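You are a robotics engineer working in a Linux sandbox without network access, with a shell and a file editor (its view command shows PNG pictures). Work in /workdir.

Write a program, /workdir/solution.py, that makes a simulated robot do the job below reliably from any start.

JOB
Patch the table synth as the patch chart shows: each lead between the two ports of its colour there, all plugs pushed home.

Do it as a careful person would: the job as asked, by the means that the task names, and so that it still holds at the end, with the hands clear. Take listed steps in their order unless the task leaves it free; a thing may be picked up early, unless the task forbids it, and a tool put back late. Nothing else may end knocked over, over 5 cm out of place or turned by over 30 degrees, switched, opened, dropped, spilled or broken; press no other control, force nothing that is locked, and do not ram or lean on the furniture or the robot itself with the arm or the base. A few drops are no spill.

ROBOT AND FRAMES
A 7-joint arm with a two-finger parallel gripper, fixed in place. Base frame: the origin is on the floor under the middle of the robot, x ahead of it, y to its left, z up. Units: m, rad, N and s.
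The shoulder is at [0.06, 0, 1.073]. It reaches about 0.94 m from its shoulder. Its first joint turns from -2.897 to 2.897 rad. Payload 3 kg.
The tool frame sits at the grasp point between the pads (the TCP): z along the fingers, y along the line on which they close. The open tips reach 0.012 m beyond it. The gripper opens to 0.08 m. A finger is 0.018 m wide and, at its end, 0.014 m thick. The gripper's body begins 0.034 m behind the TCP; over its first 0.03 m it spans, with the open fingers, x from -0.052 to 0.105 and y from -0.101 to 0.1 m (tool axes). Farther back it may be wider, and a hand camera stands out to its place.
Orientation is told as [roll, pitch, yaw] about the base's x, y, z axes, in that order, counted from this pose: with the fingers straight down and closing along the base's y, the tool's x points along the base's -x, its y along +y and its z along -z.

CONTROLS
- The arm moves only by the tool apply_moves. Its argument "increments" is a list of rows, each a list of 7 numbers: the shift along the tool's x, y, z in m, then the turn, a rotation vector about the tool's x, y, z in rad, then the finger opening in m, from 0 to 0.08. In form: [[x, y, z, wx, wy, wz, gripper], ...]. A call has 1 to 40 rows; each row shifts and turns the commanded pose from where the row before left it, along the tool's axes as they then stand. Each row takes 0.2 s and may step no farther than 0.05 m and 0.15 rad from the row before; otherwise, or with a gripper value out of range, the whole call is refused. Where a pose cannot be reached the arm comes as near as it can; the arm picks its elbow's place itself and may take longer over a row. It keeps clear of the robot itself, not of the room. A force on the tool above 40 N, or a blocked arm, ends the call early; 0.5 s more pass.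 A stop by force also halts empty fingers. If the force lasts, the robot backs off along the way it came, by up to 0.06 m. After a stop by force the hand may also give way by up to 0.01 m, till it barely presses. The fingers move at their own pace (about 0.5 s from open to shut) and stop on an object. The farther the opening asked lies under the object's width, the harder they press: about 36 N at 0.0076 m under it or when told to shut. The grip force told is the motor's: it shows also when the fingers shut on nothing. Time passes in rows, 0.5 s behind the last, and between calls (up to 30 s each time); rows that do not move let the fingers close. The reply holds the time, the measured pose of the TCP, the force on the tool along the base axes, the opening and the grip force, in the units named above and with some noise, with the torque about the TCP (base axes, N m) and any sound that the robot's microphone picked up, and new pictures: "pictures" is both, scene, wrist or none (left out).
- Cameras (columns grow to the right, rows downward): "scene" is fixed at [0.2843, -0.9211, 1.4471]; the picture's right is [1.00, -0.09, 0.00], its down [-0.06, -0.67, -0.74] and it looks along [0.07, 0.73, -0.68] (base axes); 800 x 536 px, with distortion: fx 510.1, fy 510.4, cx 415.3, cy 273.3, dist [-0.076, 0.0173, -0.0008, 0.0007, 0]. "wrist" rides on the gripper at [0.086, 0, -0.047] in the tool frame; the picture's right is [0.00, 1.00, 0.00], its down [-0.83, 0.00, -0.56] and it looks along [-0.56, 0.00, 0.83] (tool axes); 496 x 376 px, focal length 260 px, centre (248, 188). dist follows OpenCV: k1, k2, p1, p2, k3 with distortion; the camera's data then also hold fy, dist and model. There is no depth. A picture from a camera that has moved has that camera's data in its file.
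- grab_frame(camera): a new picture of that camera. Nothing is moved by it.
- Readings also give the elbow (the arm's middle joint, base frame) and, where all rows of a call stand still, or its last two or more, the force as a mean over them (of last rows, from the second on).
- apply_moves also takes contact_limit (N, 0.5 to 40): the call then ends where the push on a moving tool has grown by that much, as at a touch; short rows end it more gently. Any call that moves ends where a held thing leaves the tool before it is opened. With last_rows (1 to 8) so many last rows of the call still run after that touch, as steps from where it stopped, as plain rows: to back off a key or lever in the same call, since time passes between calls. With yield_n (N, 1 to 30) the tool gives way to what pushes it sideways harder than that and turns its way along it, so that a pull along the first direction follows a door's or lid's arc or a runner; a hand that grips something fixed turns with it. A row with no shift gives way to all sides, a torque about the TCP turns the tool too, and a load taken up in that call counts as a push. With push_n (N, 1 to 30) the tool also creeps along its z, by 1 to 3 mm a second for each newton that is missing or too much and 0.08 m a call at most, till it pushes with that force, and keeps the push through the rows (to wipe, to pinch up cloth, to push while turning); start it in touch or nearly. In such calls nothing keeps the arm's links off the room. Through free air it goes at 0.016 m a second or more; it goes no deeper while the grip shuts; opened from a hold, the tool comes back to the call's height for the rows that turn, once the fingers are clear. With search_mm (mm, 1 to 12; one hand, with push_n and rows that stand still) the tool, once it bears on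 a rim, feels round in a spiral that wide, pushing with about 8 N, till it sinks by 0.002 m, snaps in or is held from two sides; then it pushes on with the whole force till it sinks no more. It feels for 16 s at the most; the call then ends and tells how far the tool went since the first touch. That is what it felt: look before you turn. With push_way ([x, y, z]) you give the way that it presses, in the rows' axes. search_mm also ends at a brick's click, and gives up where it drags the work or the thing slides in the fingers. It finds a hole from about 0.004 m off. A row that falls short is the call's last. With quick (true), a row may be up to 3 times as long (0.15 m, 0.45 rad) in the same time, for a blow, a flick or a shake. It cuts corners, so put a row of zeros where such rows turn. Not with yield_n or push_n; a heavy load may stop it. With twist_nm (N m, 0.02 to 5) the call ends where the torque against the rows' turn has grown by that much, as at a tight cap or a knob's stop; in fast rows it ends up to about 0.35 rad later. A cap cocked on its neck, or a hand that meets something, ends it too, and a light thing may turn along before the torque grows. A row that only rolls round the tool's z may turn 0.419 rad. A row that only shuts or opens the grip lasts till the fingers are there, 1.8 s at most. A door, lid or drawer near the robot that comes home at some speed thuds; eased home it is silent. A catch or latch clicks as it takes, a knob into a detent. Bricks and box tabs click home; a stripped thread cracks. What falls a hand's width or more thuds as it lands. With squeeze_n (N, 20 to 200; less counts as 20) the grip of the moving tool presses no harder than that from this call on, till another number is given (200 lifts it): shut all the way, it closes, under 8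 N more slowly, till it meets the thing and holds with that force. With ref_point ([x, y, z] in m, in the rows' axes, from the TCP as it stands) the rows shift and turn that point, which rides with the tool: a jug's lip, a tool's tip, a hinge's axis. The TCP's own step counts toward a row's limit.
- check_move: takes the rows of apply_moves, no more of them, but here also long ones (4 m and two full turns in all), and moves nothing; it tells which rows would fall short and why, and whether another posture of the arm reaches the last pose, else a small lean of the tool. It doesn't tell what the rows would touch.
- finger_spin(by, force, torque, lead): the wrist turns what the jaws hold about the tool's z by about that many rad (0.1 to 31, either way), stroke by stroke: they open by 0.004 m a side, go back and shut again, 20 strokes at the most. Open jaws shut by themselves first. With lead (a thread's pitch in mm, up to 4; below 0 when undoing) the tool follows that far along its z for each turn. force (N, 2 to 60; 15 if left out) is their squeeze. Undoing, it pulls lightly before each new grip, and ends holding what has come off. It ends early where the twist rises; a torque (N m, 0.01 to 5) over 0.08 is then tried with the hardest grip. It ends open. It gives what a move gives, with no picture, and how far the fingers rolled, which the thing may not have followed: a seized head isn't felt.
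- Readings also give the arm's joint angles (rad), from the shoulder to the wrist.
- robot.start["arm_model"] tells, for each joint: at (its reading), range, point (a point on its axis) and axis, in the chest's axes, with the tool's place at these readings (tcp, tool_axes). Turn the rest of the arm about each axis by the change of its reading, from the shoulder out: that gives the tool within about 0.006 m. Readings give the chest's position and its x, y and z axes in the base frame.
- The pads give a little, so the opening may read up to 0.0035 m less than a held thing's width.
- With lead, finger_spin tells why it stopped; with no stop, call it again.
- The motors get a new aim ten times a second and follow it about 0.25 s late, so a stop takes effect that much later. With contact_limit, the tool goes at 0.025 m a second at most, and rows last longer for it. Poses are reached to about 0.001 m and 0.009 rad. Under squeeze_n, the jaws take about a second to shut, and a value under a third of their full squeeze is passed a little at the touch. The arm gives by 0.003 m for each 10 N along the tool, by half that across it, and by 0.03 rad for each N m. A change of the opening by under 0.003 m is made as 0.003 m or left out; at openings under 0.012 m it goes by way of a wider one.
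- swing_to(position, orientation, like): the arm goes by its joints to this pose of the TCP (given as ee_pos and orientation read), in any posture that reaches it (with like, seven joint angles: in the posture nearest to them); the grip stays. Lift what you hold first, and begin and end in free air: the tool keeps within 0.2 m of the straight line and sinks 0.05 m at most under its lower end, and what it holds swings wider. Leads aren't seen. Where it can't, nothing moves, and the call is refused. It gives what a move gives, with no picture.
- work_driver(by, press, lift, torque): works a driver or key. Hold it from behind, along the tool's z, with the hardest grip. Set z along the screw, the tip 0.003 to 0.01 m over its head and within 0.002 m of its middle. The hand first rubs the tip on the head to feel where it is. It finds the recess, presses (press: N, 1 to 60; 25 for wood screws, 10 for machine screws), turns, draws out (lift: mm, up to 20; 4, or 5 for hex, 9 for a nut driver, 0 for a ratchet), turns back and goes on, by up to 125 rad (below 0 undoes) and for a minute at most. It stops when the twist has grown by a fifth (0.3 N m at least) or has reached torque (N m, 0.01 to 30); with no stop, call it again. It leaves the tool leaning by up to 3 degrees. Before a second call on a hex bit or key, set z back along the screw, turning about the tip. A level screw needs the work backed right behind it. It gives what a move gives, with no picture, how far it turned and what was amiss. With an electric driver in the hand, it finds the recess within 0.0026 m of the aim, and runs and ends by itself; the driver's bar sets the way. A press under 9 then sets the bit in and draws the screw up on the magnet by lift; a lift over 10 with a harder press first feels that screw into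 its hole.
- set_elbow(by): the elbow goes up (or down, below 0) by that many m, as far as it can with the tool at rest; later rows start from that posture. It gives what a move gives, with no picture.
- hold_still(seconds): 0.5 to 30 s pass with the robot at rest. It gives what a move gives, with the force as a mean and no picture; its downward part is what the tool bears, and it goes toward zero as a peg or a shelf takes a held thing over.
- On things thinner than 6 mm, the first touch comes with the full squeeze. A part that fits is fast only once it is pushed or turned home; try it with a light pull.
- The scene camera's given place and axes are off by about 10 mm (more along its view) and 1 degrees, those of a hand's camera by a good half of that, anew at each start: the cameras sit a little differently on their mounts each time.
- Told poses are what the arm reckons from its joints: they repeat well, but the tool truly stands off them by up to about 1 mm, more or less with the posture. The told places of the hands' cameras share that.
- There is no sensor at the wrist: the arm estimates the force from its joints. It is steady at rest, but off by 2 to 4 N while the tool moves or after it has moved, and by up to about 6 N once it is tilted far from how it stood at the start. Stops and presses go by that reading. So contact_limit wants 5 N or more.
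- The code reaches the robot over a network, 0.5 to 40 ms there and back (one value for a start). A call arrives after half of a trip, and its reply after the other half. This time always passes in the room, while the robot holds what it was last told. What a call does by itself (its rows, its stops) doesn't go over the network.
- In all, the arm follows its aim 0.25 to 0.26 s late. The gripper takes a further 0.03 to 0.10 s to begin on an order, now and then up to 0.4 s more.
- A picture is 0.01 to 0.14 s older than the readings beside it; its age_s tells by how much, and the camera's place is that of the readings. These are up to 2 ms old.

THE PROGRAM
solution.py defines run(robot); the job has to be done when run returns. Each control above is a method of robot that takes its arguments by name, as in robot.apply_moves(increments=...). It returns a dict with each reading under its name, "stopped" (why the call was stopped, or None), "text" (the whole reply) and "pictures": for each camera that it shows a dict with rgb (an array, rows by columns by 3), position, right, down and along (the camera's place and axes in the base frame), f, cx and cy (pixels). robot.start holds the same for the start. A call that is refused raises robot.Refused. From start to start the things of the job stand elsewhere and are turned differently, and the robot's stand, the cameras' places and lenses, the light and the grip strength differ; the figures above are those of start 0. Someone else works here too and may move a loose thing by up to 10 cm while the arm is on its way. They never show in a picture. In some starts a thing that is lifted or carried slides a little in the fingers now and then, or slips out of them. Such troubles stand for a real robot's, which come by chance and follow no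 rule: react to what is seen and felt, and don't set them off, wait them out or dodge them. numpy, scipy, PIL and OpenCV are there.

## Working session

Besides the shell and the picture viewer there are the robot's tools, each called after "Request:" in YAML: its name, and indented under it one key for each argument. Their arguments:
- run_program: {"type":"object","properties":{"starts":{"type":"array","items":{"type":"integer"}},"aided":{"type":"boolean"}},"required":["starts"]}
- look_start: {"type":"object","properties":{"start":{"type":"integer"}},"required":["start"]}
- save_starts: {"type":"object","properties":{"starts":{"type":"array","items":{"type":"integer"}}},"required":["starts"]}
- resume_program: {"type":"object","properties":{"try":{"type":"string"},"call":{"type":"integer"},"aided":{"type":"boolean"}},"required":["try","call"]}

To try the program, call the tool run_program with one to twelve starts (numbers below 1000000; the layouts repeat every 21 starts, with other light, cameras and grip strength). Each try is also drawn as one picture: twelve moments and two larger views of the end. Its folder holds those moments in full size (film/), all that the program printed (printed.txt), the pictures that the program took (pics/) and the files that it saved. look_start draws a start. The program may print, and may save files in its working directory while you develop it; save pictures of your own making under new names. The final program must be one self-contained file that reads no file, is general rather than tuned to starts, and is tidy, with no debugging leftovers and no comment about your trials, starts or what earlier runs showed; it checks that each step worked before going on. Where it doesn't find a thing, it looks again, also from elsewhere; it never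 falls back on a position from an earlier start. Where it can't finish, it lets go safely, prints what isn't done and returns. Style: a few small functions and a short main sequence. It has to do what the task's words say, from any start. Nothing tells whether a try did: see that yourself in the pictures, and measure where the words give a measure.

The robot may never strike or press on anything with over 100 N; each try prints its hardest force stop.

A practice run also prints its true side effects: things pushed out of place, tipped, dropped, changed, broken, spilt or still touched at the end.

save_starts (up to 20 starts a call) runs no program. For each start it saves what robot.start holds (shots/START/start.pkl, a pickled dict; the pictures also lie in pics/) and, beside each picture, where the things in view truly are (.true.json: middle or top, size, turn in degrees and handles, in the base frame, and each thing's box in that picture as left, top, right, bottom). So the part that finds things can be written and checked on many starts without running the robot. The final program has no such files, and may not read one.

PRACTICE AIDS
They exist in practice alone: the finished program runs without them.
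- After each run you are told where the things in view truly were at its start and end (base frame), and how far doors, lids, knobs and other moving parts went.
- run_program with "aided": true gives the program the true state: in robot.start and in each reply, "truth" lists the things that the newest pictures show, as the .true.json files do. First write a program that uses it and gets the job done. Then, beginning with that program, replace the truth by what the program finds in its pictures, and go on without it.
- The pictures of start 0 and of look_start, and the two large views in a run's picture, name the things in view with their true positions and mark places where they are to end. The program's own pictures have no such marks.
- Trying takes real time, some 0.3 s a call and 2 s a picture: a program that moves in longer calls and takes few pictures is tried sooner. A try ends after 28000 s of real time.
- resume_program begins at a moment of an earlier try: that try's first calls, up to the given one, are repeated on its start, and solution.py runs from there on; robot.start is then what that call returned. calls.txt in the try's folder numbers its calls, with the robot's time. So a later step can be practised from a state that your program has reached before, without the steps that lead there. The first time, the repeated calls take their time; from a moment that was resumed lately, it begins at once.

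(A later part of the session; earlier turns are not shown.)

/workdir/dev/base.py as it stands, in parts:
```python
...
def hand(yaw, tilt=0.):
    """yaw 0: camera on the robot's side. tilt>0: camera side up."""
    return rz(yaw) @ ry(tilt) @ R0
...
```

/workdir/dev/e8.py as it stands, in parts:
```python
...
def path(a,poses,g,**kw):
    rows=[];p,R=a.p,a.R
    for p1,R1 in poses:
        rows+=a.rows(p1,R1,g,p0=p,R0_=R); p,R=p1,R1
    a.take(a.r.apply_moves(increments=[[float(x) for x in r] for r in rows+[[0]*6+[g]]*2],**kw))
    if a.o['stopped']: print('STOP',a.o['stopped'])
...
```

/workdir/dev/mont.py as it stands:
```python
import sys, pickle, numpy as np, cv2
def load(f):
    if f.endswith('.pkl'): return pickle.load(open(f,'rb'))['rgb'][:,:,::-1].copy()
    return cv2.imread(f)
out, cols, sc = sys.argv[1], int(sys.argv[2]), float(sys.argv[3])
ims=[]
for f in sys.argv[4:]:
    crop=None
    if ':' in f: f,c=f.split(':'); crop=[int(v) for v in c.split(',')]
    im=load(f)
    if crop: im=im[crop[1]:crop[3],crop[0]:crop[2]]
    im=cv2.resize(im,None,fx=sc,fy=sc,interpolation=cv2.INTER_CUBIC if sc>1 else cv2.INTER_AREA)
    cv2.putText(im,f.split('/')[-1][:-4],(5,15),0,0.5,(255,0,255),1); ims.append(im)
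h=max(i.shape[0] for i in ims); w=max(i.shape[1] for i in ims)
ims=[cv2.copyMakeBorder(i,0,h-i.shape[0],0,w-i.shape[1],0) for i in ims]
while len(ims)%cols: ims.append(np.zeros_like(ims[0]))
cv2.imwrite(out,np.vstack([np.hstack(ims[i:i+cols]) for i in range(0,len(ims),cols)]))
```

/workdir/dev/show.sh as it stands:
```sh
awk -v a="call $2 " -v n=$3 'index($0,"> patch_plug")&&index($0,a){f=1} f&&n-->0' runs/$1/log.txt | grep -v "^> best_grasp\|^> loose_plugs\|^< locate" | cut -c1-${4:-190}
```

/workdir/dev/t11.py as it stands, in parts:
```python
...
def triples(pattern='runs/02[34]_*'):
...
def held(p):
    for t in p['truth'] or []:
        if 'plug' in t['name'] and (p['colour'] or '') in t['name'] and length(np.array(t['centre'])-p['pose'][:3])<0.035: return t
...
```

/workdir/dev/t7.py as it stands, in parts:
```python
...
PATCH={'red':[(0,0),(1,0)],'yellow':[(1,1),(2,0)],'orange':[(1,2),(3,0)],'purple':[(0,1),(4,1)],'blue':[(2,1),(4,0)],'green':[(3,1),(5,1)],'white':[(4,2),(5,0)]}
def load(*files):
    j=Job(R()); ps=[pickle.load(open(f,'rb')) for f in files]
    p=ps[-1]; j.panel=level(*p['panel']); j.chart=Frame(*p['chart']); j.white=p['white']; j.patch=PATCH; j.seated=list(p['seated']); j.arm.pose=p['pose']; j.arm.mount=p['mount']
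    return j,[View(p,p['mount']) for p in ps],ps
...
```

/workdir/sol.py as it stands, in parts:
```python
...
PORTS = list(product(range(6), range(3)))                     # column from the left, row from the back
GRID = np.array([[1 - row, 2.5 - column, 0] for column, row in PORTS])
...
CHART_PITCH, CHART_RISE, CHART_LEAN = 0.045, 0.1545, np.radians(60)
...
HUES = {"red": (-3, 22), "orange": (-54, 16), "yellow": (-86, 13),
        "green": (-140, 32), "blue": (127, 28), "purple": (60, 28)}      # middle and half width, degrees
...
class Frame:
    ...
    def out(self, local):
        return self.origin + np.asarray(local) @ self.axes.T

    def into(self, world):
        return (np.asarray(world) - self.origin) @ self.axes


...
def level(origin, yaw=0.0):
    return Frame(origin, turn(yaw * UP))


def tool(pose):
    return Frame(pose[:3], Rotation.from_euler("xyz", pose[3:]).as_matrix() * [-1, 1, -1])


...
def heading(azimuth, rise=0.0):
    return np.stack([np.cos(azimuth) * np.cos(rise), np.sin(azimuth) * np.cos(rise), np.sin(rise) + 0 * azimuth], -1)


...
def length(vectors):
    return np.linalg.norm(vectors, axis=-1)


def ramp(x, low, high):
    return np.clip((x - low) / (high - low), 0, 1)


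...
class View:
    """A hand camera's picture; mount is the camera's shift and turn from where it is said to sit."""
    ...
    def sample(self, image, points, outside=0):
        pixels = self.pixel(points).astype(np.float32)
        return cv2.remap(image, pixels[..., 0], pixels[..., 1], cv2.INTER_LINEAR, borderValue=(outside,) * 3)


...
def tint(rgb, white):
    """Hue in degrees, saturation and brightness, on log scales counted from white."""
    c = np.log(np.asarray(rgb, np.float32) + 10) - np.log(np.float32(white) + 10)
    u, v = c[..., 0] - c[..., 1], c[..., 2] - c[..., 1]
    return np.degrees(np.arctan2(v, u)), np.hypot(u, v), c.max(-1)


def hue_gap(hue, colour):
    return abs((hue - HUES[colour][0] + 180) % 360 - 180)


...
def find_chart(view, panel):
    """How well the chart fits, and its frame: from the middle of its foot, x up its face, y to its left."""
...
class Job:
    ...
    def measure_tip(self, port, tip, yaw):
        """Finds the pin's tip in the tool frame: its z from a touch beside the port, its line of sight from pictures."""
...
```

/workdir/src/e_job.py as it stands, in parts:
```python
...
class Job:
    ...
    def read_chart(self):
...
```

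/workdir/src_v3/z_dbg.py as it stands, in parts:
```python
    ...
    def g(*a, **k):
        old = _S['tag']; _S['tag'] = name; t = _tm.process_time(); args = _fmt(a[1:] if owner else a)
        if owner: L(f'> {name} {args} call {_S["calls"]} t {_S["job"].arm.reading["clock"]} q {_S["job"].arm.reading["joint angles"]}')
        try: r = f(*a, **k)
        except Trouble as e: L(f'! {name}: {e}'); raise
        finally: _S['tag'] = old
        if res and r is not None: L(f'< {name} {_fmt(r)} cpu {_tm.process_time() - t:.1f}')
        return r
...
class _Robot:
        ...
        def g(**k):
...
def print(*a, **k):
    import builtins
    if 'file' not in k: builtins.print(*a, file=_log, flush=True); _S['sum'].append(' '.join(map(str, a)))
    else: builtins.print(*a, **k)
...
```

View /workdir/v/a.png

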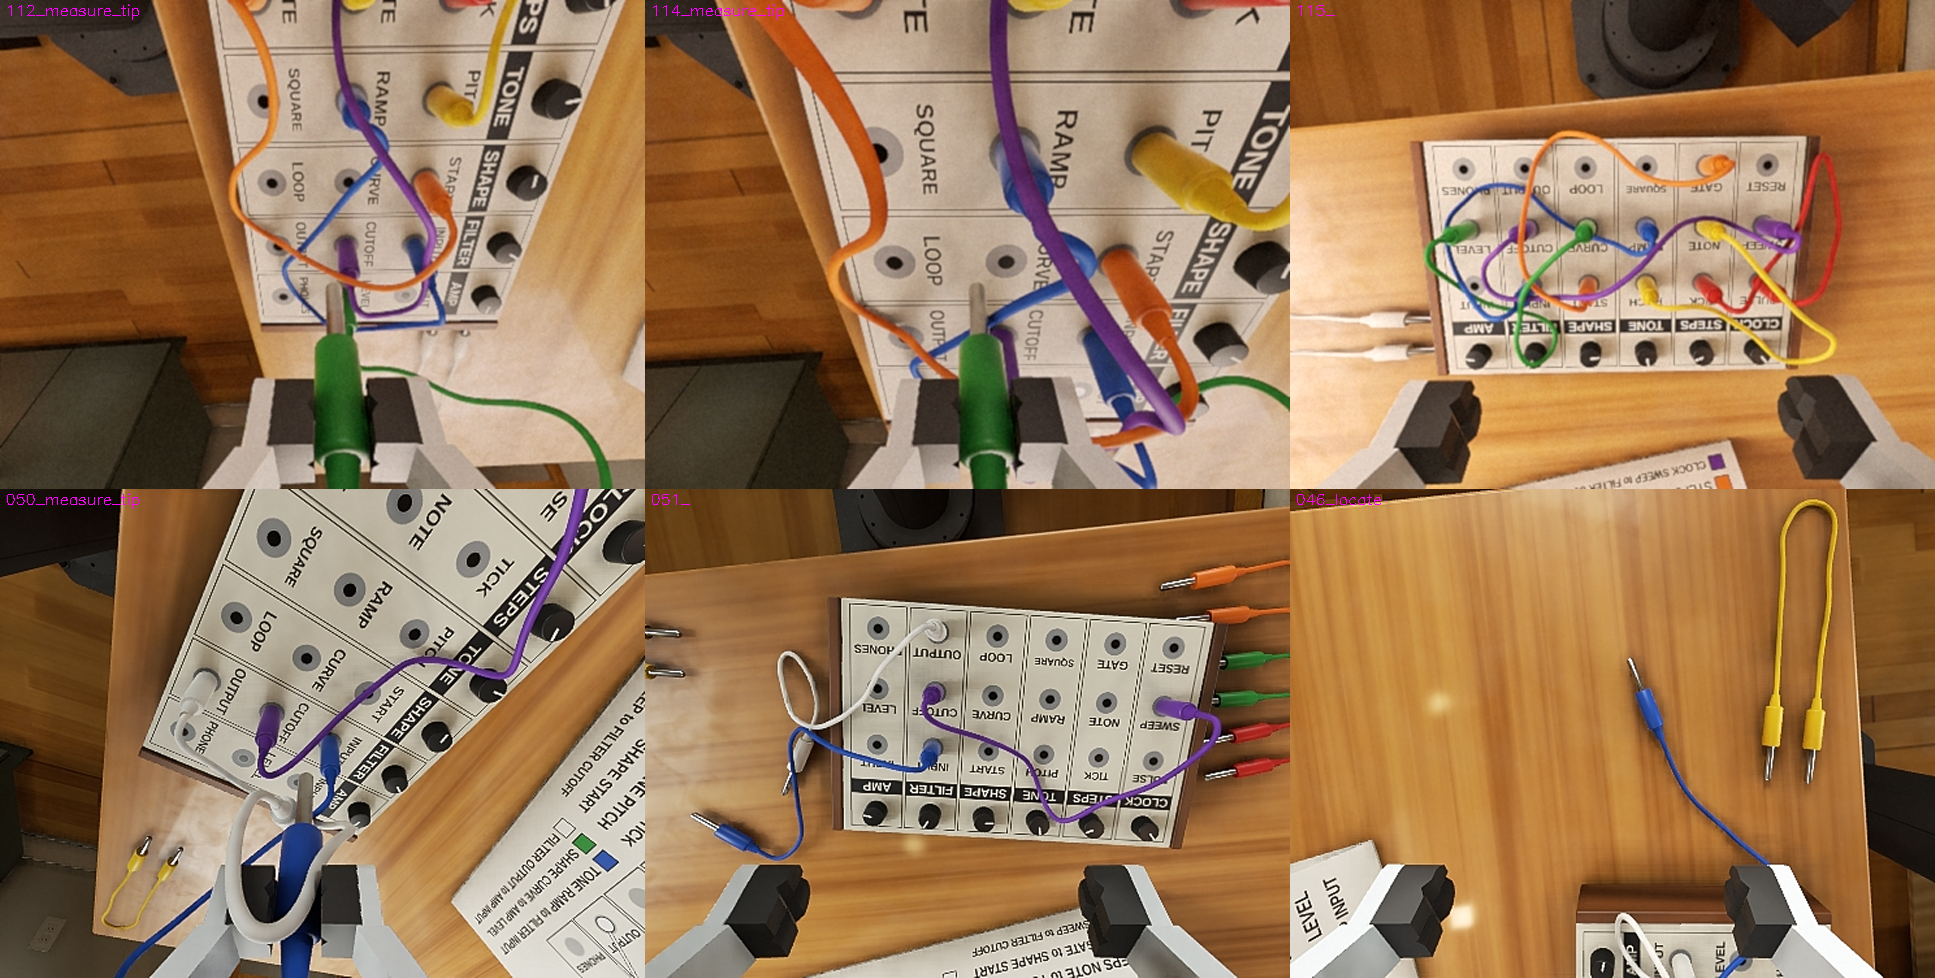

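```bash
cd /workdir && grep -n "read_patch\|find_chart" runs/025_start53/log.txt | cut -c1-330; R=runs/025_start53; ls $R/*read_chart*; python3 dev/mont.py v/a.png 2 1.9 $R/00[6-9]_read_chart.pkl
```

```text
7:< find_chart [0.5979, F([0.6808 0.3007 0.7288],0.9341)] cpu 0.7
8:< read_patch {'red': [(0, 0), (1, 0)], 'purple': [(0, 1), (4, 1)], 'yellow': [(1, 1), (2, 0)], 'orange': [(1, 2), (3, 0)], 'blue': [(2, 1), (4, 0)], 'green': [(3, 1), (5, 1)], 'white': [(5, 0)]} cpu 0.0
10:< find_chart [0.6840, F([0.6808 0.3008 0.7288],0.9324)] cpu 0.8
11:< read_patch {'red': [(0, 0), (1, 0)], 'purple': [(0, 1), (4, 1)], 'yellow': [(1, 1), (2, 0)], 'orange': [(1, 2), (3, 0)], 'blue': [(2, 1), (4, 0)], 'green': [(3, 1), (5, 1)]} cpu 0.0
13:< find_chart [0.6601, F([0.6798 0.3007 0.7288],0.9327)] cpu 0.8
14:< read_patch {'red': [(0, 0), (1, 0)], 'purple': [(0, 1), (4, 1)], 'yellow': [(1, 1), (2, 0)], 'orange': [(1, 2), (3, 0)], 'blue': [(2, 1), (4, 0)], 'green': [(3, 1), (5, 1)]} cpu 0.0
runs/025_start53/005_read_chart.pkl
runs/025_start53/006_read_chart.pkl
runs/025_start53/007_read_chart.pkl
```

View /workdir/v/a.png

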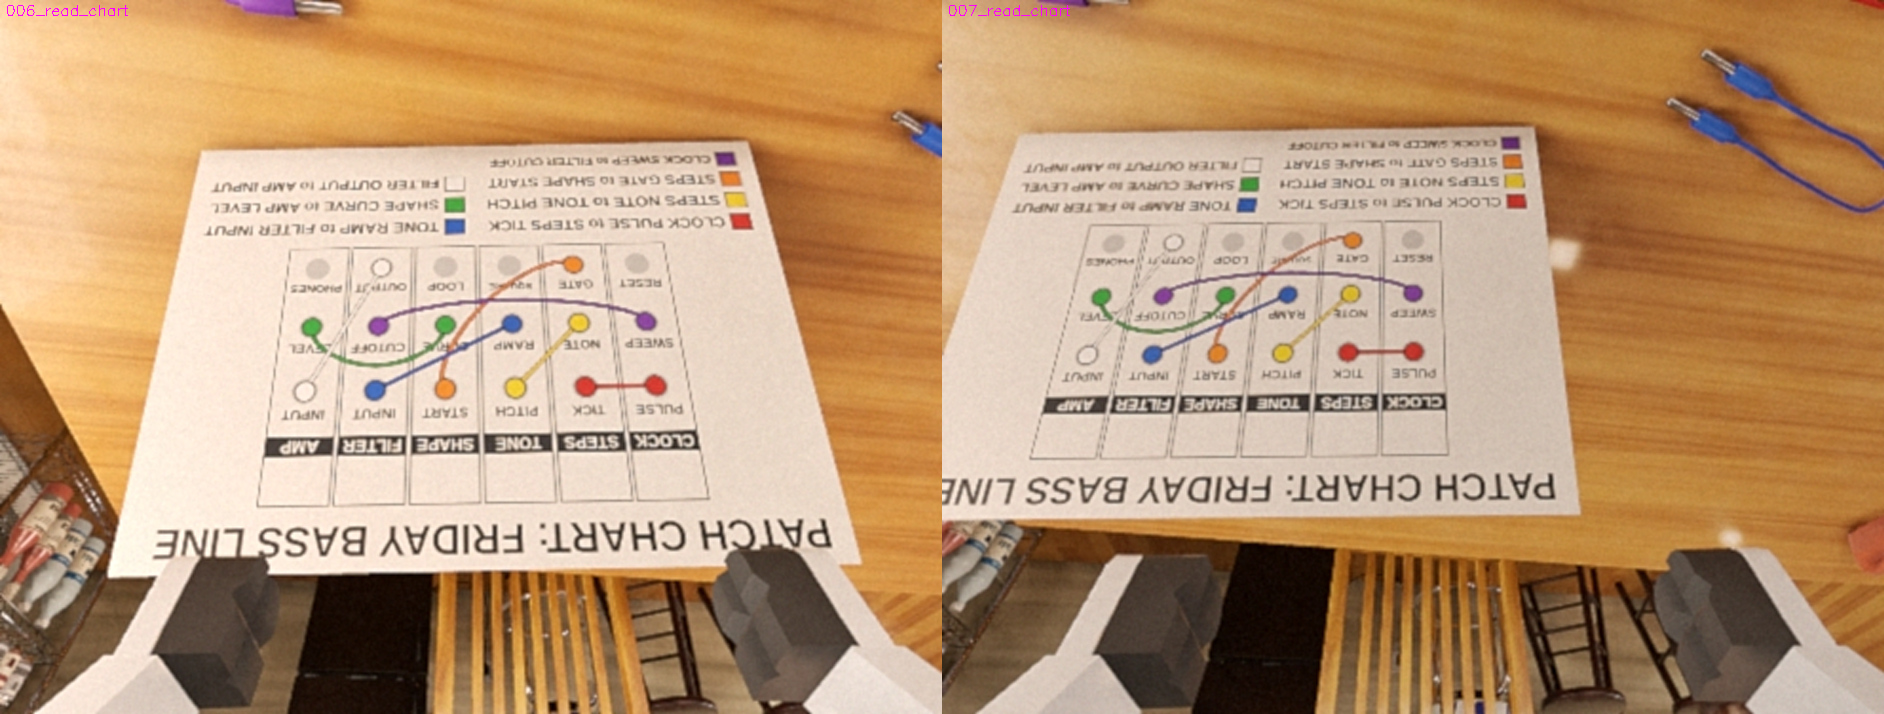

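```bash
cd /workdir && cat > dev/t17.py <<'EOF'
import sys,glob,pickle; sys.path.insert(0,'/workdir/dev')
from t7 import *
own={p:c for c,v in PATCH.items() for p in v}
W,G,S0,S1,HG=[],[],[],[],[]
for f in sorted(glob.glob('runs/*/*read_chart.pkl')):
    p=pickle.load(open(f,'rb'))
    if not p.get('panel'): continue
    v=View(p,p['mount']); fit,chart=find_chart(v,level(*p['panel']))
    circle = heading(np.arange(16) * np.pi / 8); w,g,s0,s1,hg=[],[],[],[],[]
    for port, disc in zip(PORTS, GRID * CHART_PITCH + [CHART_RISE, 0, 0]):
        inside, around = (v.sample(v.rgb, chart.out(disc + radius * circle)[None])[0] for radius in (0.003, 0.0125))
        a,b=np.median(inside, 0), np.percentile(around, 75, axis=0)
        hue,s,br=tint(a,b); r=(a/b).mean()
        c=own.get(port)
        if c=='white': w.append(r); s0.append(s)
        elif c is None: g.append(r); s0.append(s)
        else: s1.append(s); hg.append(sorted(hue_gap(hue,k) for k in HUES if k!=c)[0]-hue_gap(hue,c))
    print(f[5:-15],round(fit,2),'white',np.round(w,3),'grey',np.round([min(g),max(g)],3),'sat',round(max(s0),2),round(min(s1),2),'huemargin',round(min(hg)), 'paper',b)
EOF
python3 dev/t17.py
```

```text
016_start0/005 0.64 white [1.    0.997] grey [0.874 0.899] sat 0.06 0.7 huemargin 16 paper [255. 255. 255.]
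016_start0/006 0.67 white [0.998 0.998] grey [0.902 0.925] sat 0.06 0.69 huemargin 11 paper [254.25 255.   255.  ]
016_start0/007 0.64 white [0.995 1.   ] grey [0.908 0.934] sat 0.06 0.75 huemargin 9 paper [255. 255. 255.]
016_start0/008 0.63 white [1. 1.] grey [0.89  0.923] sat 0.06 0.66 huemargin 15 paper [255. 255. 255.]
016_start0/009 0.73 white [1. 1.] grey [0.893 0.913] sat 0.06 0.74 huemargin 14 paper [255. 255. 255.]
016_start1/005 0.6 white [1.041 1.035] grey [0.801 0.812] sat 0.02 0.75 huemargin 26 paper [230.5  229.25 224.  ]
016_start1/006 0.67 white [1.03  1.038] grey [0.8   0.815] sat 0.02 0.78 huemargin 27 paper [241.25 239.25 233.  ]
016_start2/005 0.61 white [1.035 1.038] grey [0.803 0.807] sat 0.04 0.74 huemargin 27 paper [200.25 202.   195.25]
016_start2/006 0.69 white [1.038 1.035] grey [0.797 0.816] sat 0.05 0.76 huemargin 27 paper [190.   190.25 183.5 ]
016_start3/005 0.67 white [1.025 1.041] grey [0.81  0.827] sat 0.02 0.75 huemargin 28 paper [220.5  215.25 207.25]
016_start3/006 0.71 white [1.02  1.028] grey [0.813 0.84 ] sat 0.03 0.72 huemargin 26 paper [213.25 209.   200.25]
019_start0/005 0.64 white [1.    0.997] grey [0.869 0.9  ] sat 0.06 0.69 huemargin 13 paper [255. 255. 255.]
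019_start0/006 0.67 white [0.999 1.001] grey [0.903 0.925] sat 0.06 0.69 huemargin 11 paper [255. 255. 255.]
019_start14/005 0.73 white [1.033 1.024] grey [0.779 0.797] sat 0.03 0.8 huemargin 28 paper [192.25 189.   186.  ]
019_start14/006 0.76 white [1.03  1.039] grey [0.79  0.803] sat 0.04 0.82 huemargin 28 paper [193.5  189.5  186.25]
019_start5/005 0.63 white [1.035 1.04 ] grey [0.822 0.844] sat 0.02 0.7 huemargin 29 paper [219.   214.   205.25]
019_start5/006 0.68 white [1.023 1.028] grey [0.822 0.847] sat 0.03 0.72 huemargin 30 paper [222.25 216.25 208.  ]
019_start9/005 0.7 white [1.031 1.041] grey [0.83  0.866] sat 0.02 0.66 huemargin 20 paper [245. 240. 229.]
019_start9/006 0.73 white [1.034 1.034] grey [0.833 0.867] sat 0.01 0.66 huemargin 17 paper [220. 217. 205.]
022_start0/005 0.63 white [1.    0.999] grey [0.876 0.906] sat 0.06 0.7 huemargin 15 paper [255. 255. 255.]
022_start0/006 0.66 white [1. 1.] grey [0.899 0.928] sat 0.06 0.68 huemargin 14 paper [255. 255. 255.]
022_start14/005 0.74 white [1.025 1.026] grey [0.78  0.799] sat 0.04 0.81 huemargin 28 paper [192.   188.25 185.25]
022_start14/006 0.77 white [1.051 1.034] grey [0.789 0.804] sat 0.03 0.82 huemargin 28 paper [193.5  190.25 187.  ]
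022_start5/005 0.63 white [1.033 1.038] grey [0.825 0.845] sat 0.02 0.7 huemargin 29 paper [217.25 213.   203.25]
022_start5/006 0.69 white [1.03  1.031] grey [0.822 0.852] sat 0.02 0.71 huemargin 30 paper [222.  216.5 208. ]
022_start9/005 0.7 white [1.036 1.048] grey [0.829 0.866] sat 0.02 0.67 huemargin 19 paper [243.5  240.25 227.25]
022_start9/006 0.73 white [1.038 1.046] grey [0.836 0.868] sat 0.02 0.65 huemargin 19 paper [219.   216.   205.25]
023_start0/005 0.64 white [1.    0.999] grey [0.877 0.898] sat 0.06 0.71 huemargin 16 paper [255. 255. 255.]
023_start0/006 0.68 white [0.998 0.999] grey [0.901 0.925] sat 0.06 0.67 huemargin 11 paper [255. 255. 255.]
023_start10/005 0.74 white [1.061 1.052] grey [0.743 0.765] sat 0.03 0.87 huemargin 25 paper [196.   191.25 178.5 ]
023_start10/006 0.78 white [1.047 1.036] grey [0.739 0.755] sat 0.03 0.86 huemargin 26 paper [185.5 179.  167.5]
023_start5/005 0.63 white [1.033 1.023] grey [0.826 0.839] sat 0.03 0.7 huemargin 29 paper [219.   213.25 204.  ]
023_start5/006 0.68 white [1.019 1.035] grey [0.823 0.845] sat 0.02 0.72 huemargin 30 paper [221.   215.25 208.  ]
023_start9/005 0.69 white [1.025 1.022] grey [0.833 0.868] sat 0.02 0.65 huemargin 22 paper [243.25 240.   228.  ]
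023_start9/006 0.73 white [1.035 1.039] grey [0.838 0.866] sat 0.02 0.66 huemargin 19 paper [219.   216.   204.25]
024_start133/005 0.7 white [1.044 1.054] grey [0.75  0.773] sat 0.03 0.81 huemargin 26 paper [190.25 181.25 168.  ]
024_start133/006 0.75 white [1.051 1.039] grey [0.742 0.774] sat 0.03 0.85 huemargin 25 paper [202.   192.   177.25]
024_start22/005 0.71 white [1.025 1.043] grey [0.813 0.823] sat 0.02 0.78 huemargin 25 paper [218.   222.25 215.5 ]
024_start22/006 0.75 white [1.043 1.022] grey [0.819 0.833] sat 0.02 0.83 huemargin 22 paper [213. 217. 211.]
024_start66/005 0.68 white [1.033 1.027] grey [0.825 0.838] sat 0.02 0.72 huemargin 27 paper [231. 219. 206.]
024_start66/006 0.71 white [1.028 1.033] grey [0.832 0.838] sat 0.02 0.66 huemargin 28 paper [239. 228. 214.]
024_start88/005 0.7 white [1.056 1.039] grey [0.756 0.773] sat 0.03 0.83 huemargin 26 paper [194. 187. 174.]
024_start88/006 0.77 white [1.039 1.037] grey [0.764 0.776] sat 0.03 0.87 huemargin 27 paper [206.   199.25 186.  ]
025_start44/005 0.76 white [1.037 1.033] grey [0.797 0.818] sat 0.03 0.81 huemargin 29 paper [230.75 228.   217.75]
025_start44/006 0.79 white [1.037 1.029] grey [0.802 0.822] sat 0.02 0.82 huemargin 28 paper [234.25 231.   220.25]
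025_start48/007 0.76 white [1.024 1.023] grey [0.788 0.807] sat 0.02 0.82 huemargin 28 paper [234.   224.   213.25]
025_start48/008 0.78 white [1.042 1.024] grey [0.785 0.809] sat 0.02 0.84 huemargin 28 paper [231. 221. 211.]
025_start50/005 0.73 white [1.05  1.048] grey [0.775 0.787] sat 0.03 0.82 huemargin 25 paper [192.25 189.25 181.25]
025_start50/006 0.77 white [1.05  1.044] grey [0.784 0.796] sat 0.04 0.82 huemargin 26 paper [182.   179.25 172.  ]
025_start53/005 0.6 white [1.013 1.019] grey [0.857 0.866] sat 0.02 0.62 huemargin 20 paper [241.25 222.   205.  ]
025_start53/006 0.68 white [1.02  1.021] grey [0.855 0.872] sat 0.02 0.7 huemargin 14 paper [251.25 230.5  214.  ]
025_start53/007 0.66 white [1.031 1.027] grey [0.856 0.866] sat 0.02 0.7 huemargin 10 paper [227.   207.25 193.25]
```

```bash
cd /workdir && cat > dev/t18.py <<'EOF'
import sys,re,glob,pickle; sys.path.insert(0,'/workdir')
from sol import *
num=lambda s:[float(x) for x in re.findall(r'-?\d+\.\d*(?:e-?\d+)?',s)]
for d in sys.argv[1:]:
    z=pickle.load(open(sorted(glob.glob(d+'/*measure_tip.pkl'))[0],'rb'))['panel'][0][2]; out=''
    print(d,round(z,4))
    for l in open(d+'/log.txt'):
        if l.startswith('> push_home'):
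            print(out); tip=np.array(num(l)[:3]); out=l[13:19]
        elif 'push_n' in l:
            v=num(l.split('}')[1]); dep=z-tool(np.array(v[:6])).out(tip)[2]
            out+=f" {'P' if '29' in l[:24] else 'p' if 'yield' in l else 'r'}{dep*1000:.1f}({np.hypot(v[6],v[7]):.0f},{v[8]:.0f}){'!' if 'snap' in l else ''}"
    print(out)
EOF
python3 dev/t18.py runs/025_start*
```

```text
runs/025_start44 0.7738

[4, 1] p21.9(2,7) P31.8(7,25)!
[0, 1] P30.3(9,24)!
[4, 2] p18.5(5,9) P28.8(3,16) P32.6(4,28)!
[5, 0] p18.6(3,12) P29.5(1,15)!
[4, 0] p19.1(5,12) P31.2(5,20)!
[2, 1] p20.6(7,12) P31.9(7,27)!
[5, 0] p18.8(4,11) P30.5(4,16)!
[1, 0] p19.0(2,11) P28.9(1,15) P31.7(3,29)!
[0, 0] p16.8(4,9) P27.6(6,16) P31.1(6,28)!
[1, 2] P30.7(9,24)!
[3, 0] p10.1(3,13) r18.4(1,6) P30.7(4,21)!
[1, 1] p19.4(5,12) P31.1(9,26)!
[2, 0] p9.6(4,14) r9.6(8,11) p9.6(5,15) r19.3(7,17) P28.2(8,29) P31.7(3,27)!
[3, 1] P30.7(2,0)!
[5, 1] p18.9(5,12) P27.8(4,16) P31.1(4,28)!
runs/025_start48 0.7738

[2, 1] p18.7(1,12) P29.5(3,14)!
[4, 0] p18.2(4,13) P27.4(2,19) P30.4(3,29)!
[1, 1] p18.1(2,12) P24.3(4,22) P30.7(3,23)!
[2, 0] p16.7(3,9) P31.0(4,19)!
[1, 0] p19.6(2,10) P29.9(1,2)!
[0, 0] P30.1(3,22)!
[1, 2] P30.0(3,27)!
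[3, 0] p15.7(2,7) P30.7(1,14)!
[0, 1] p18.3(2,11) P26.6(2,19) P30.3(1,30)!
[4, 1] p19.8(0,10) P30.2(5,28)!
[4, 2] P29.6(3,16)!
[5, 0] p17.6(3,11) P29.6(2,15)!
[3, 1] p17.9(2,12) P21.8(2,20) P28.2(3,22) P30.1(2,29)!
[5, 1] p18.4(3,11) P29.9(1,19)!
runs/025_start50 0.7738

[4, 2] p18.7(3,13) P26.1(3,19) P30.6(4,28)!
[5, 0] p16.9(5,9) P25.3(2,18) P31.1(6,30)!
[4, 1] p17.7(2,8) P28.5(4,14) P31.7(2,26)!
[0, 1] p17.5(5,10) P24.2(5,19) P29.8(3,27)!
[4, 0] p18.5(6,12) P25.8(2,18) P30.3(5,30)!
[2, 1] p18.7(2,12) P29.9(4,16)!
[1, 0] p18.5(3,13) P30.4(4,23)!
[0, 0] p18.3(2,12) P28.8(2,19)!
[3, 0] p19.0(5,12) P29.4(3,19)!
[1, 2] P30.1(3,13)!
[3, 1] p18.4(2,11) P28.4(3,18) P30.4(3,27)!
[5, 1] P30.1(5,14)!
[1, 1] p17.2(1,9) P26.6(1,20) P30.3(3,28)!
[2, 0] p15.4(0,12) P22.6(2,22) P31.3(2,22)!
runs/025_start53 0.7738

[4, 1] p19.9(3,10) P31.9(6,24)!
[0, 1] p18.5(3,11) P30.1(2,1)!
[4, 0] p18.4(3,12) P30.0(1,13)!
[2, 1] P30.4(2,1)!
[1, 0] p18.3(5,13) P28.5(3,16) P31.8(3,28)!
[0, 0] p8.0(3,14) r7.8(11,15) p7.8(3,13) r18.1(2,6) P30.2(3,18)!
[1, 1] p19.0(3,12) P29.8(2,18)!
[2, 0] p7.6(4,14) r14.0(3,6) p18.5(4,13) P26.7(1,22) P30.0(4,26)!
[3, 0] p19.3(3,13) P30.5(2,17)!
[1, 2] p18.4(3,11) P30.0(5,22)!
[5, 1] P30.5(4,17)!
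[3, 1] P26.6(7,24) P28.4(3,28) P29.7(3,27) P30.2(3,27) P30.7(4,31) P31.0(3,28) P31.0(4,30)
```

```bash
cd /workdir && bash dev/show.sh 025_start48 291 42 200 | tail -26;  bash dev/show.sh 025_start48 467 50 200 | tail -37; R=runs/025_start53; C=:150,100,350,376; python3 dev/mont.py v/a.png 6 1.6 $R/05[4-6]_measure_tip.pkl $R/05[1-3]_measure_tip.pkl >/dev/null; python3 dev/mont.py v/a.png 6 1.6 $(for f in $R/05[1-6]_measure_tip.pkl runs/025_start48/06[5-7]_*.pkl runs/025_start48/09[5-7]_measure_tip.pkl; do echo $f$C; done)
```

```text
  pic 064_pick
< loose_plugs [[0.8076, [0.5148 0.0727 0.7358 1.1594 0.    ]]] cpu 0.6
< best_grasp [[ 0.5132  0.0691  0.7436  0.     -0.17    0.6594], 0.0320, [0.5148 0.0727 0.7358 1.1594 0.    ], [[0.0013 0.     0.0077], [-0.9856  0.      0.1692]]] cpu 0.2
> take [[ 0.5132  0.0691  0.7436  0.     -0.17    0.6594]] call 301 t 566.3 q [0.066, 0.243, 0.045, 2.471, 0.702, 0.531, 0.965]
< pick [[0.0013 0.     0.0077], [-0.9856  0.      0.1692]] cpu 2.1
> stand_up [[0.0013 0.     0.0077], [-0.9856  0.      0.1692]] call 309 t 585.2 q [0.047, 0.37, 0.154, 2.573, 0.459, 0.058, -0.932]
< stand_up [0.0059 0.     0.0587] cpu 0.1
> measure_tip [[2, 0], [0.0059 0.     0.0587], -1.6270] call 316 t 605.2 q [0.154, 0.162, -0.321, 2.559, 0.117, 0.431, 1.358]
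  pic 065_measure_tip
   truth in hand yellow plug [-0.0241  0.0002 -0.0025] 98
! measure_tip: a plug does not stand in the fingers
! patch_plug: a plug does not stand in the fingers
yellow a plug does not stand in the fingers
> put_down [yellow] call 320 t 613.0 q [-0.066, 0.304, -0.382, 2.501, 0.304, 0.374, 0.911]
  pic 066_
  pic 067_
> patch_plug [yellow] call 337 t 661.8 q [0.84, 0.246, -1.363, 2.21, 0.054, 1.232, -0.536]
  reach 339 swing_to [1.412, 0.009, -1.963, 1.862, 0.007, 1.285, -0.787] N
> pick [yellow] call 339 t 668.6 q [1.412, 0.009, -1.963, 1.862, 0.007, 1.285, -0.787]
> locate [yellow] call 339 t 668.6 q [1.412, 0.009, -1.963, 1.862, 0.007, 1.285, -0.787]
  pic 068_locate
  pic 069_locate
< loose_plugs [[0.8627, [0.5887 0.0325 0.7358 1.6585 0.    ]]] cpu 1.4
< best_grasp [[ 0.5891  0.0285  0.7436  0.      0.17   -1.4831], 0.0230, [0.5887 0.0325 0.7358 1.6585 0.    ], [[-0.0013 -0.      0.0077], [ 0.9856 -0.      0.1692]]] cpu 0.2
  pic 070_pick
  pic 071_pick
  pic 093_pick
  pic 094_pick
< loose_plugs [[0.9502, [0.5018 0.0727 0.7358 7.6254 0.    ]]] cpu 0.4
< best_grasp [[ 0.5009  0.0688  0.7436  0.     -0.17    1.3422], 0.0230, [0.5018 0.0727 0.7358 7.6254 0.    ], [[0.0013 0.     0.0077], [-0.9856  0.      0.1692]]] cpu 0.2
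> take [[ 0.5009  0.0688  0.7436  0.     -0.17    1.3422]] call 479 t 941.8 q [0.316, 0.218, -0.106, 2.604, 0.634, 0.257, -1.459]
   484 {'contact_limit': 7} [0.5013, 0.0681, 0.747] [0.0, -0.169, 1.346] F [1.2, -0.6, 5.9] 0.0231  stopped in row 6: the force on the tool changed by as much as was asked; th
< pick [[0.0013 0.     0.0077], [-0.9856  0.      0.1692]] cpu 2.3
> stand_up [[0.0013 0.     0.0077], [-0.9856  0.      0.1692]] call 486 t 954.5 q [0.225, 0.339, -0.019, 2.539, 0.696, 0.25, -1.813]
< stand_up [0.0059 0.     0.0587] cpu 0.1
> measure_tip [[0, 0], [0.0059 0.     0.0587], -1.6290] call 492 t 974.6 q [0.173, 0.131, -0.347, 2.608, 0.112, 0.412, 1.354]
  pic 095_measure_tip
   truth in hand red plug [0.0058 0.0004 0.0224] 1
   496 {'contact_limit': 6} [0.4735, -0.1262, 0.8338] [0.002, 0.0, -1.629] F [0.0, -0.8, 7.9] 0.013  stopped in row 6: the force on the tool changed by as much as was asked; th
  pic 096_measure_tip
   truth in hand red plug [0.0057 0.0003 0.0225] 1
  pic 097_measure_tip
   truth in hand red plug [0.0057 0.0003 0.0229] 1
< find_pin [0.5350821, 0.0004, 0.0450] cpu 0.0
< measure_tip [-0.008   0.0003  0.06  ] cpu 0.3
> enter [[0, 0], [-0.008   0.0003  0.06  ], -1.6290, 0.1500] call 501 t 986.7 q [0.19, 0.19, -0.414, 2.592, 0.206, 0.382, 1.22]
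   504 {'contact_limit': 6} [0.4849, -0.1223, 0.8323] [-0.009, 0.147, -1.634] F [3.0, -0.8, 0.2] 0.013  stopped in row 4: the force on the tool changed by as much as was asked; th
   507 {'contact_limit': 6} [0.4848, -0.1244, 0.8324] [0.001, 0.152, -1.623] F [0.1, 0.7, 1.4] 0.013  stopped in row 4: the force on the tool changed by as much as was asked; th
   511 {'contact_limit': 6} [0.4851, -0.1196, 0.8323] [0.004, 0.15, -1.632] F [3.0, 0.7, -1.0] 0.013  stopped in row 4: the force on the tool changed by as much as was asked; th
   516 {'contact_limit': 6} [0.4833, -0.1216, 0.832] [0.003, 0.15, -1.623] F [0.8, 0.7, 0.5] 0.013  stopped in row 4: the force on the tool changed by as much as was asked; th
   521 {'contact_limit': 6} [0.4874, -0.1224, 0.832] [-0.003, 0.152, -1.625] F [0.4, -0.9, 1.3] 0.013  stopped in row 4: the force on the tool changed by as much as was asked; th
> measure_tip [[0, 0], [0.0059 0.     0.0587], -1.6290] call 522 t 1008.2 q [0.056, 0.199, -0.328, 2.536, 0.456, 0.496, 0.948]
  pic 098_measure_tip
   truth in hand red plug [ 0.005  -0.0003  0.0227] 1
   526 {'contact_limit': 6} [0.4737, -0.1263, 0.8335] [-0.002, -0.001, -1.629] F [-0.1, 0.7, 6.4] 0.013  stopped in row 6: the force on the tool changed by as much as was asked; th
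  pic 099_measure_tip
   truth in hand red plug [0.0054 0.0003 0.022 ] 1
  pic 100_measure_tip
   truth in hand red plug [ 0.0055 -0.0001  0.0226] 0
< find_pin [0.9115169, -0.0001, 0.0610] cpu 0.0
< measure_tip [ 0.0057 -0.0001  0.0597] cpu 0.3
> enter [[0, 0], [ 0.0057 -0.0001  0.0597], -1.6290, 0.0036] call 531 t 1022.4 q [0.035, 0.19, -0.298, 2.581, 0.141, 0.384, 1.239]
< enter True cpu 0.0
```

View /workdir/v/a.png

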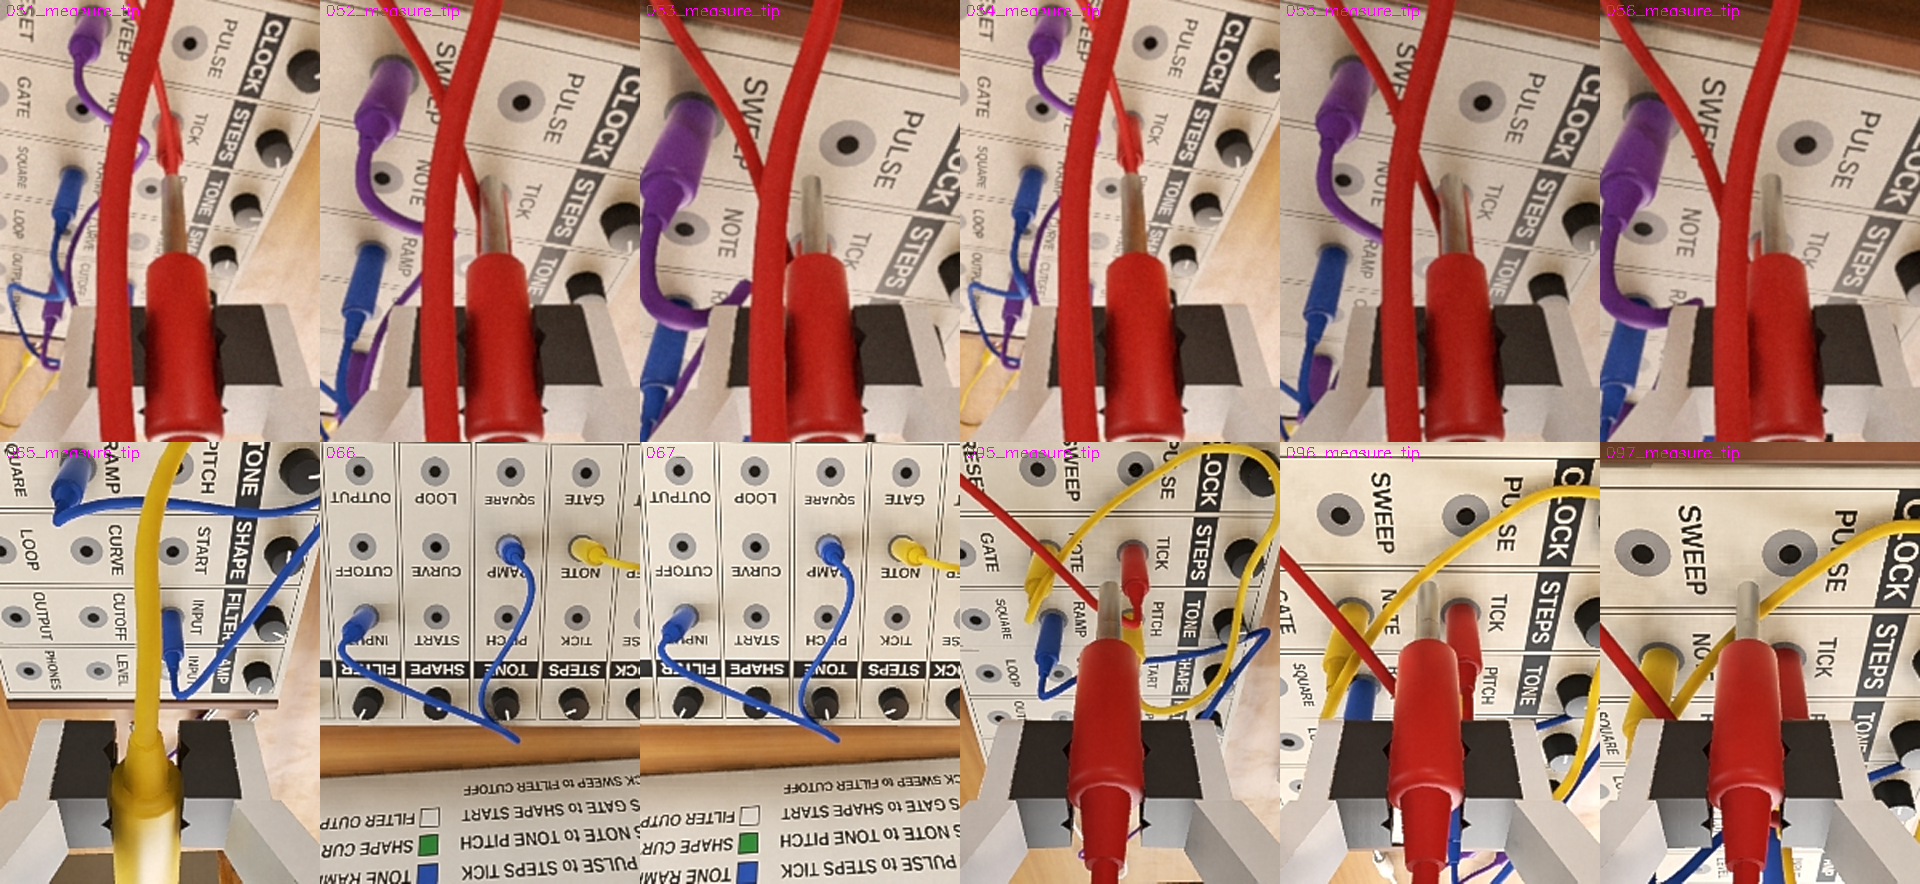

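```bash
cd /workdir && cat dev/t11.py dev/t12.py | head -70; sed -n 620,636p runs/025_start53/calls.txt
```

```text
import sys,glob,pickle,re; sys.path.insert(0,'/workdir')
from sol import *
np.set_printoptions(precision=4,suppress=True,linewidth=200)
def triples(pattern='runs/02[34]_*'):
    for d in sorted(glob.glob(pattern)):
        cur=None
        for l in open(d+'/log.txt'):
            if l.startswith('> measure_tip'):
                v=[float(x) for x in re.findall(r'-?\d+\.\d*',l)]; cur=dict(d=d,x=v[0],pics=[],z=None)
            elif cur and l.startswith('  pic') and 'measure_tip' in l: cur['pics'].append(d+'/'+l.split()[1]+'.pkl')
            elif cur and "'contact_limit': 6" in l and cur['z'] is None and len(cur['pics'])==2:
                cur['z']=float(re.findall(r'-?\d+\.\d*',l)[2])
            elif cur and l.startswith('< find_pin'):
                cur['ps']=[pickle.load(open(f,'rb')) for f in cur['pics']]
                cur['z']-=cur['ps'][-1]['panel'][0][2]
                cur['shots']=[(View(p,p['mount']),tool(p['pose'])) for p in cur['ps']]
                yield cur; cur=None
def held(p):
    for t in p['truth'] or []:
        if 'plug' in t['name'] and (p['colour'] or '') in t['name'] and length(np.array(t['centre'])-p['pose'][:3])<0.035: return t
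if __name__=='__main__':
    T=list(triples()); print(len(T)); print(held(T[3]['ps'][0]))
    for c in T:
        h=[held(p) for p in c['ps']]
        if all(h):
            q=[tool(p['pose']).into(t['centre']) for p,t in zip(c['ps'],h)]
            print(c['pics'][-1][5:-16], np.round((q[1]-q[0])*1000,1), np.round((q[2]-q[1])*1000,1), [t['tilt'] for t in h], round((c['z']-q[2][2])*1000,1))
import sys; sys.path.insert(0,'/workdir/dev')
from t11 import *
def find_pin2(shots, x):
    step = 0.00025
    ys, zs = np.arange(-27, 28) * step, np.arange(0.012, 0.11, step)
    plane = np.stack([np.full((len(zs), len(ys)), x), *np.meshgrid(ys, zs)], -1)
    images = np.log([view.sample(view.rgb, hand.out(plane)).astype(np.float32) + 10 for view, hand in shots])
    across = ramp(length(images[:, :, 8:] - images[:, :, :-8]), 0.03, 0.3)
    sides = np.median(np.minimum(across[:, :, 25:], across[:, :, :-25]), 0)
    along = ramp(length(np.roll(images, 6, 1) - np.roll(images, -6, 1)), 0.03, 0.3).mean(0)
    ends = cv2.blur(along, (15, 1))[:, 16:-17]
    alike = cv2.blur(ramp(np.ptp(images, axis=0).mean(-1), 0.3, 0.08), (15, 1))[:, 16:-17]
    totals = np.cumsum(sides + W[0] * alike - W[1], 0)
    gains = (totals - np.minimum.accumulate(totals)) / 96
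    score = (gains + W[2] * ends) * (zs > 0.04)[:, None]
    row, column = np.unravel_index(score.argmax(), score.shape)
    return score.max(), ys[column] + 16.5 * step, zs[row]
def tip_of(c, f):
    s,y,end=f(c['shots'],c['x']); eye = c['shots'][-1][1].into(c['shots'][-1][0].camera.origin)
    ray = np.array([c['x'], y, end - 0.0016]) - eye
    return s, eye + ray * (c['z'] - eye[2]) / ray[2], end
W=[0,0.35,0.1]
if __name__=='__main__':
    T=list(triples())
    for c in T:
        h=[held(p) for p in c['ps']]; c['opts']=None
        if all(h):
            q=np.mean([tool(p['pose']).into(t['centre']) for p,t in zip(c['ps'],h)],0); tl=np.radians(np.mean([t['tilt'] for t in h]))
            c['opts']=(q,0.037*np.sin(tl))
    def ev(f,show=False):
        es=[]
        for c in T:
            s,t,end=tip_of(c,f)
            if c['opts']:
                q,d=c['opts']; e=length(t[:2]-q[:2])-d; es.append(e)
                if show and abs(e)>0.0015: print(c['pics'][-1][5:-16],round(s,2),t,q,round(d,4),round(e,4))
            elif show and abs(t[0]+0.0052)>0.002: print('  ?',c['pics'][-1][5:-16],round(s,2),t)
        es=np.abs(es)*1000; return np.round([es.mean(),np.median(es),(es>1.5).sum(),(es>3).sum()],2)
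    print('old',ev(find_pin))
    for w in ([0,.35,0],[0,.35,.1],[0,.35,.2],[0,.5,.2],[.5,.6,.1],[.5,.75,.1],[.5,.75,.2],[1,1,.1],[1,1,.2],[1,1,.3]):
        W[:]=w; print(w,ev(find_pin2))
    W[:]=[.5,.75,.2]; ev(find_pin2,True)
620 1135.0 s apply_moves
621 1139.4 s apply_moves
622 1141.1 s apply_moves
623 1142.6 s apply_moves
624 1145.9 s apply_moves
625 1145.9 s grab_frame
626 1148.1 s apply_moves
627 1149.7 s apply_moves
628 1151.2 s apply_moves
629 1151.2 s grab_frame
630 1152.7 s apply_moves
631 1152.7 s grab_frame
632 1155.9 s apply_moves
633 1156.8 s apply_moves
634 1158.9 s apply_moves
635 1160.4 s apply_moves
636 1162.0 s apply_moves
```

```bash
cd /workdir && sed -i 's/len(cur\[.pics.\])==2/len(cur["pics"]) in (1,2)/; s/02\[34\]_/02[3-9]_/' dev/t11.py && cat > dev/t19.py <<'EOF'
import sys; sys.path.insert(0,'/workdir/dev')
from t11 import *
def score_map(shots, x):
    step = 0.00025
    ys, zs = np.arange(-27, 28) * step, np.arange(0.012, 0.11, step)
    plane = np.stack([np.full((len(zs), len(ys)), x), *np.meshgrid(ys, zs)], -1)
    images = np.log([view.sample(view.rgb, hand.out(plane)).astype(np.float32) + 10 for view, hand in shots])
    across = ramp(length(images[:, :, 8:] - images[:, :, :-8]), 0.03, 0.3)
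    along = ramp(length(np.roll(images, 6, 1) - np.roll(images, -6, 1)), 0.03, 0.3).mean(0)
    same = ramp(np.ptp(images, axis=0).mean(-1), 0.3, 0.08)
    along, same = (cv2.blur(image, (15, 1))[:, 16:-17] for image in (along, same))
    sides=np.median(np.minimum(across[:, :, 25:], across[:, :, :-25]), 0)
    return ys,zs,sides,same,along
T=list(triples()); print(len(T))
for c in T:
    c['m']=score_map(c['shots'],c['x'])
    h=[held(p) for p in c['ps']]; c['opts']=None
    if all(h):
        q=np.mean([tool(p['pose']).into(t['centre']) for p,t in zip(c['ps'],h)],0); tl=np.radians(np.mean([t['tilt'] for t in h]))
        c['opts']=(q,0.037*np.sin(tl))
def ev(w,show=False):
    es=[]
    for c in T:
        ys,zs,sides,same,along=c['m']
        totals = np.cumsum(sides + w[0] * same - w[1], 0)
        gain=(totals - np.minimum.accumulate(totals)) / 96
        score = (gain + w[2] * along - w[3]*((zs-c['z']-0.0016)[:,None]/0.015)**2)
        row, column = np.unravel_index(score.argmax(), score.shape)
        s,y,end=score.max(), ys[column] + 16.5 * 0.00025, zs[row]
        eye = c['shots'][-1][1].into(c['shots'][-1][0].camera.origin)
        ray = np.array([c['x'], y, end - 0.0016]) - eye
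        t=eye + ray * (c['z'] - eye[2]) / ray[2]
        if c['opts']:
            q,d=c['opts']; e=length(t[:2]-q[:2])-d; es.append(e)
            if show and abs(e)>0.0015: print(c['pics'][-1][5:-16],round(s,2),t,q,round(d,4),round(e,4))
        elif show and abs(t[0]-c['x'])>0.003: print('  ?',c['pics'][-1][5:-16],round(s,2),t)
    es=np.abs(es)*1000; return np.round([es.mean(),np.median(es),(es>1.5).sum(),(es>3).sum()],2)
for w in ([.5,.65,.14,0.001],[.5,.65,.14,0.1],[.5,.65,.14,0.2],[.5,.65,.14,0.3],[.5,.65,.25,0.2],[.5,.6,.25,0.2],[.5,.75,.25,0.2],[.8,.85,.25,0.2],[.3,.5,.25,0.2]): print(w,ev(w))
ev([.5,.65,.14,0.2],True)
EOF
python3 dev/t19.py
```

```text
144
[0.5, 0.65, 0.14, 0.001] [0.91 0.58 6.   3.  ]
[0.5, 0.65, 0.14, 0.1] [0.59 0.54 3.   0.  ]
[0.5, 0.65, 0.14, 0.2] [0.59 0.54 3.   0.  ]
[0.5, 0.65, 0.14, 0.3] [0.57 0.53 2.   0.  ]
[0.5, 0.65, 0.25, 0.2] [0.61 0.56 3.   0.  ]
[0.5, 0.6, 0.25, 0.2] [0.6  0.54 3.   0.  ]
[0.5, 0.75, 0.25, 0.2] [0.59 0.53 3.   0.  ]
[0.8, 0.85, 0.25, 0.2] [0.57 0.53 3.   0.  ]
[0.3, 0.5, 0.25, 0.2] [0.59 0.53 3.   0.  ]
023_start0/042 0.67 [-0.0072 -0.0006  0.0642] [-0.0029 -0.0001  0.0266] 0.0022 0.0021
  ? 023_start5/025 0.95 [-0.0011 -0.0007  0.064 ]
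024_start133/115 1.31 [-0.0049  0.0011  0.0675] [-0.0039 -0.0008  0.0302] 0.0006 0.0015
  ? 024_start133/122 1.11 [-0.002  -0.0001  0.0635]
  ? 024_start133/149 0.87 [-0.0012 -0.0003  0.0688]
  ? 024_start133/152 0.72 [-0.0007 -0.0022  0.0679]
  ? 024_start133/155 0.47 [-0.0003 -0.0022  0.0671]
  ? 024_start133/163 0.29 [0.0024 0.0001 0.0506]
024_start22/073 1.04 [-0.0022 -0.0006  0.0634] [-0.0044 -0.0002  0.0263] 0.0002 0.002
  ? 024_start66/049 0.05 [-0.0006 -0.0025  0.0735]
  ? 024_start66/347 0.8 [-0.0002 -0.0007  0.0597]
  ? 024_start88/122 0.69 [-0.001   0.0006  0.0657]
  ? 024_start88/125 0.87 [ 0.0006 -0.0017  0.0646]
  ? 025_start53/107 0.92 [-0.0007 -0.0001  0.0614]
```

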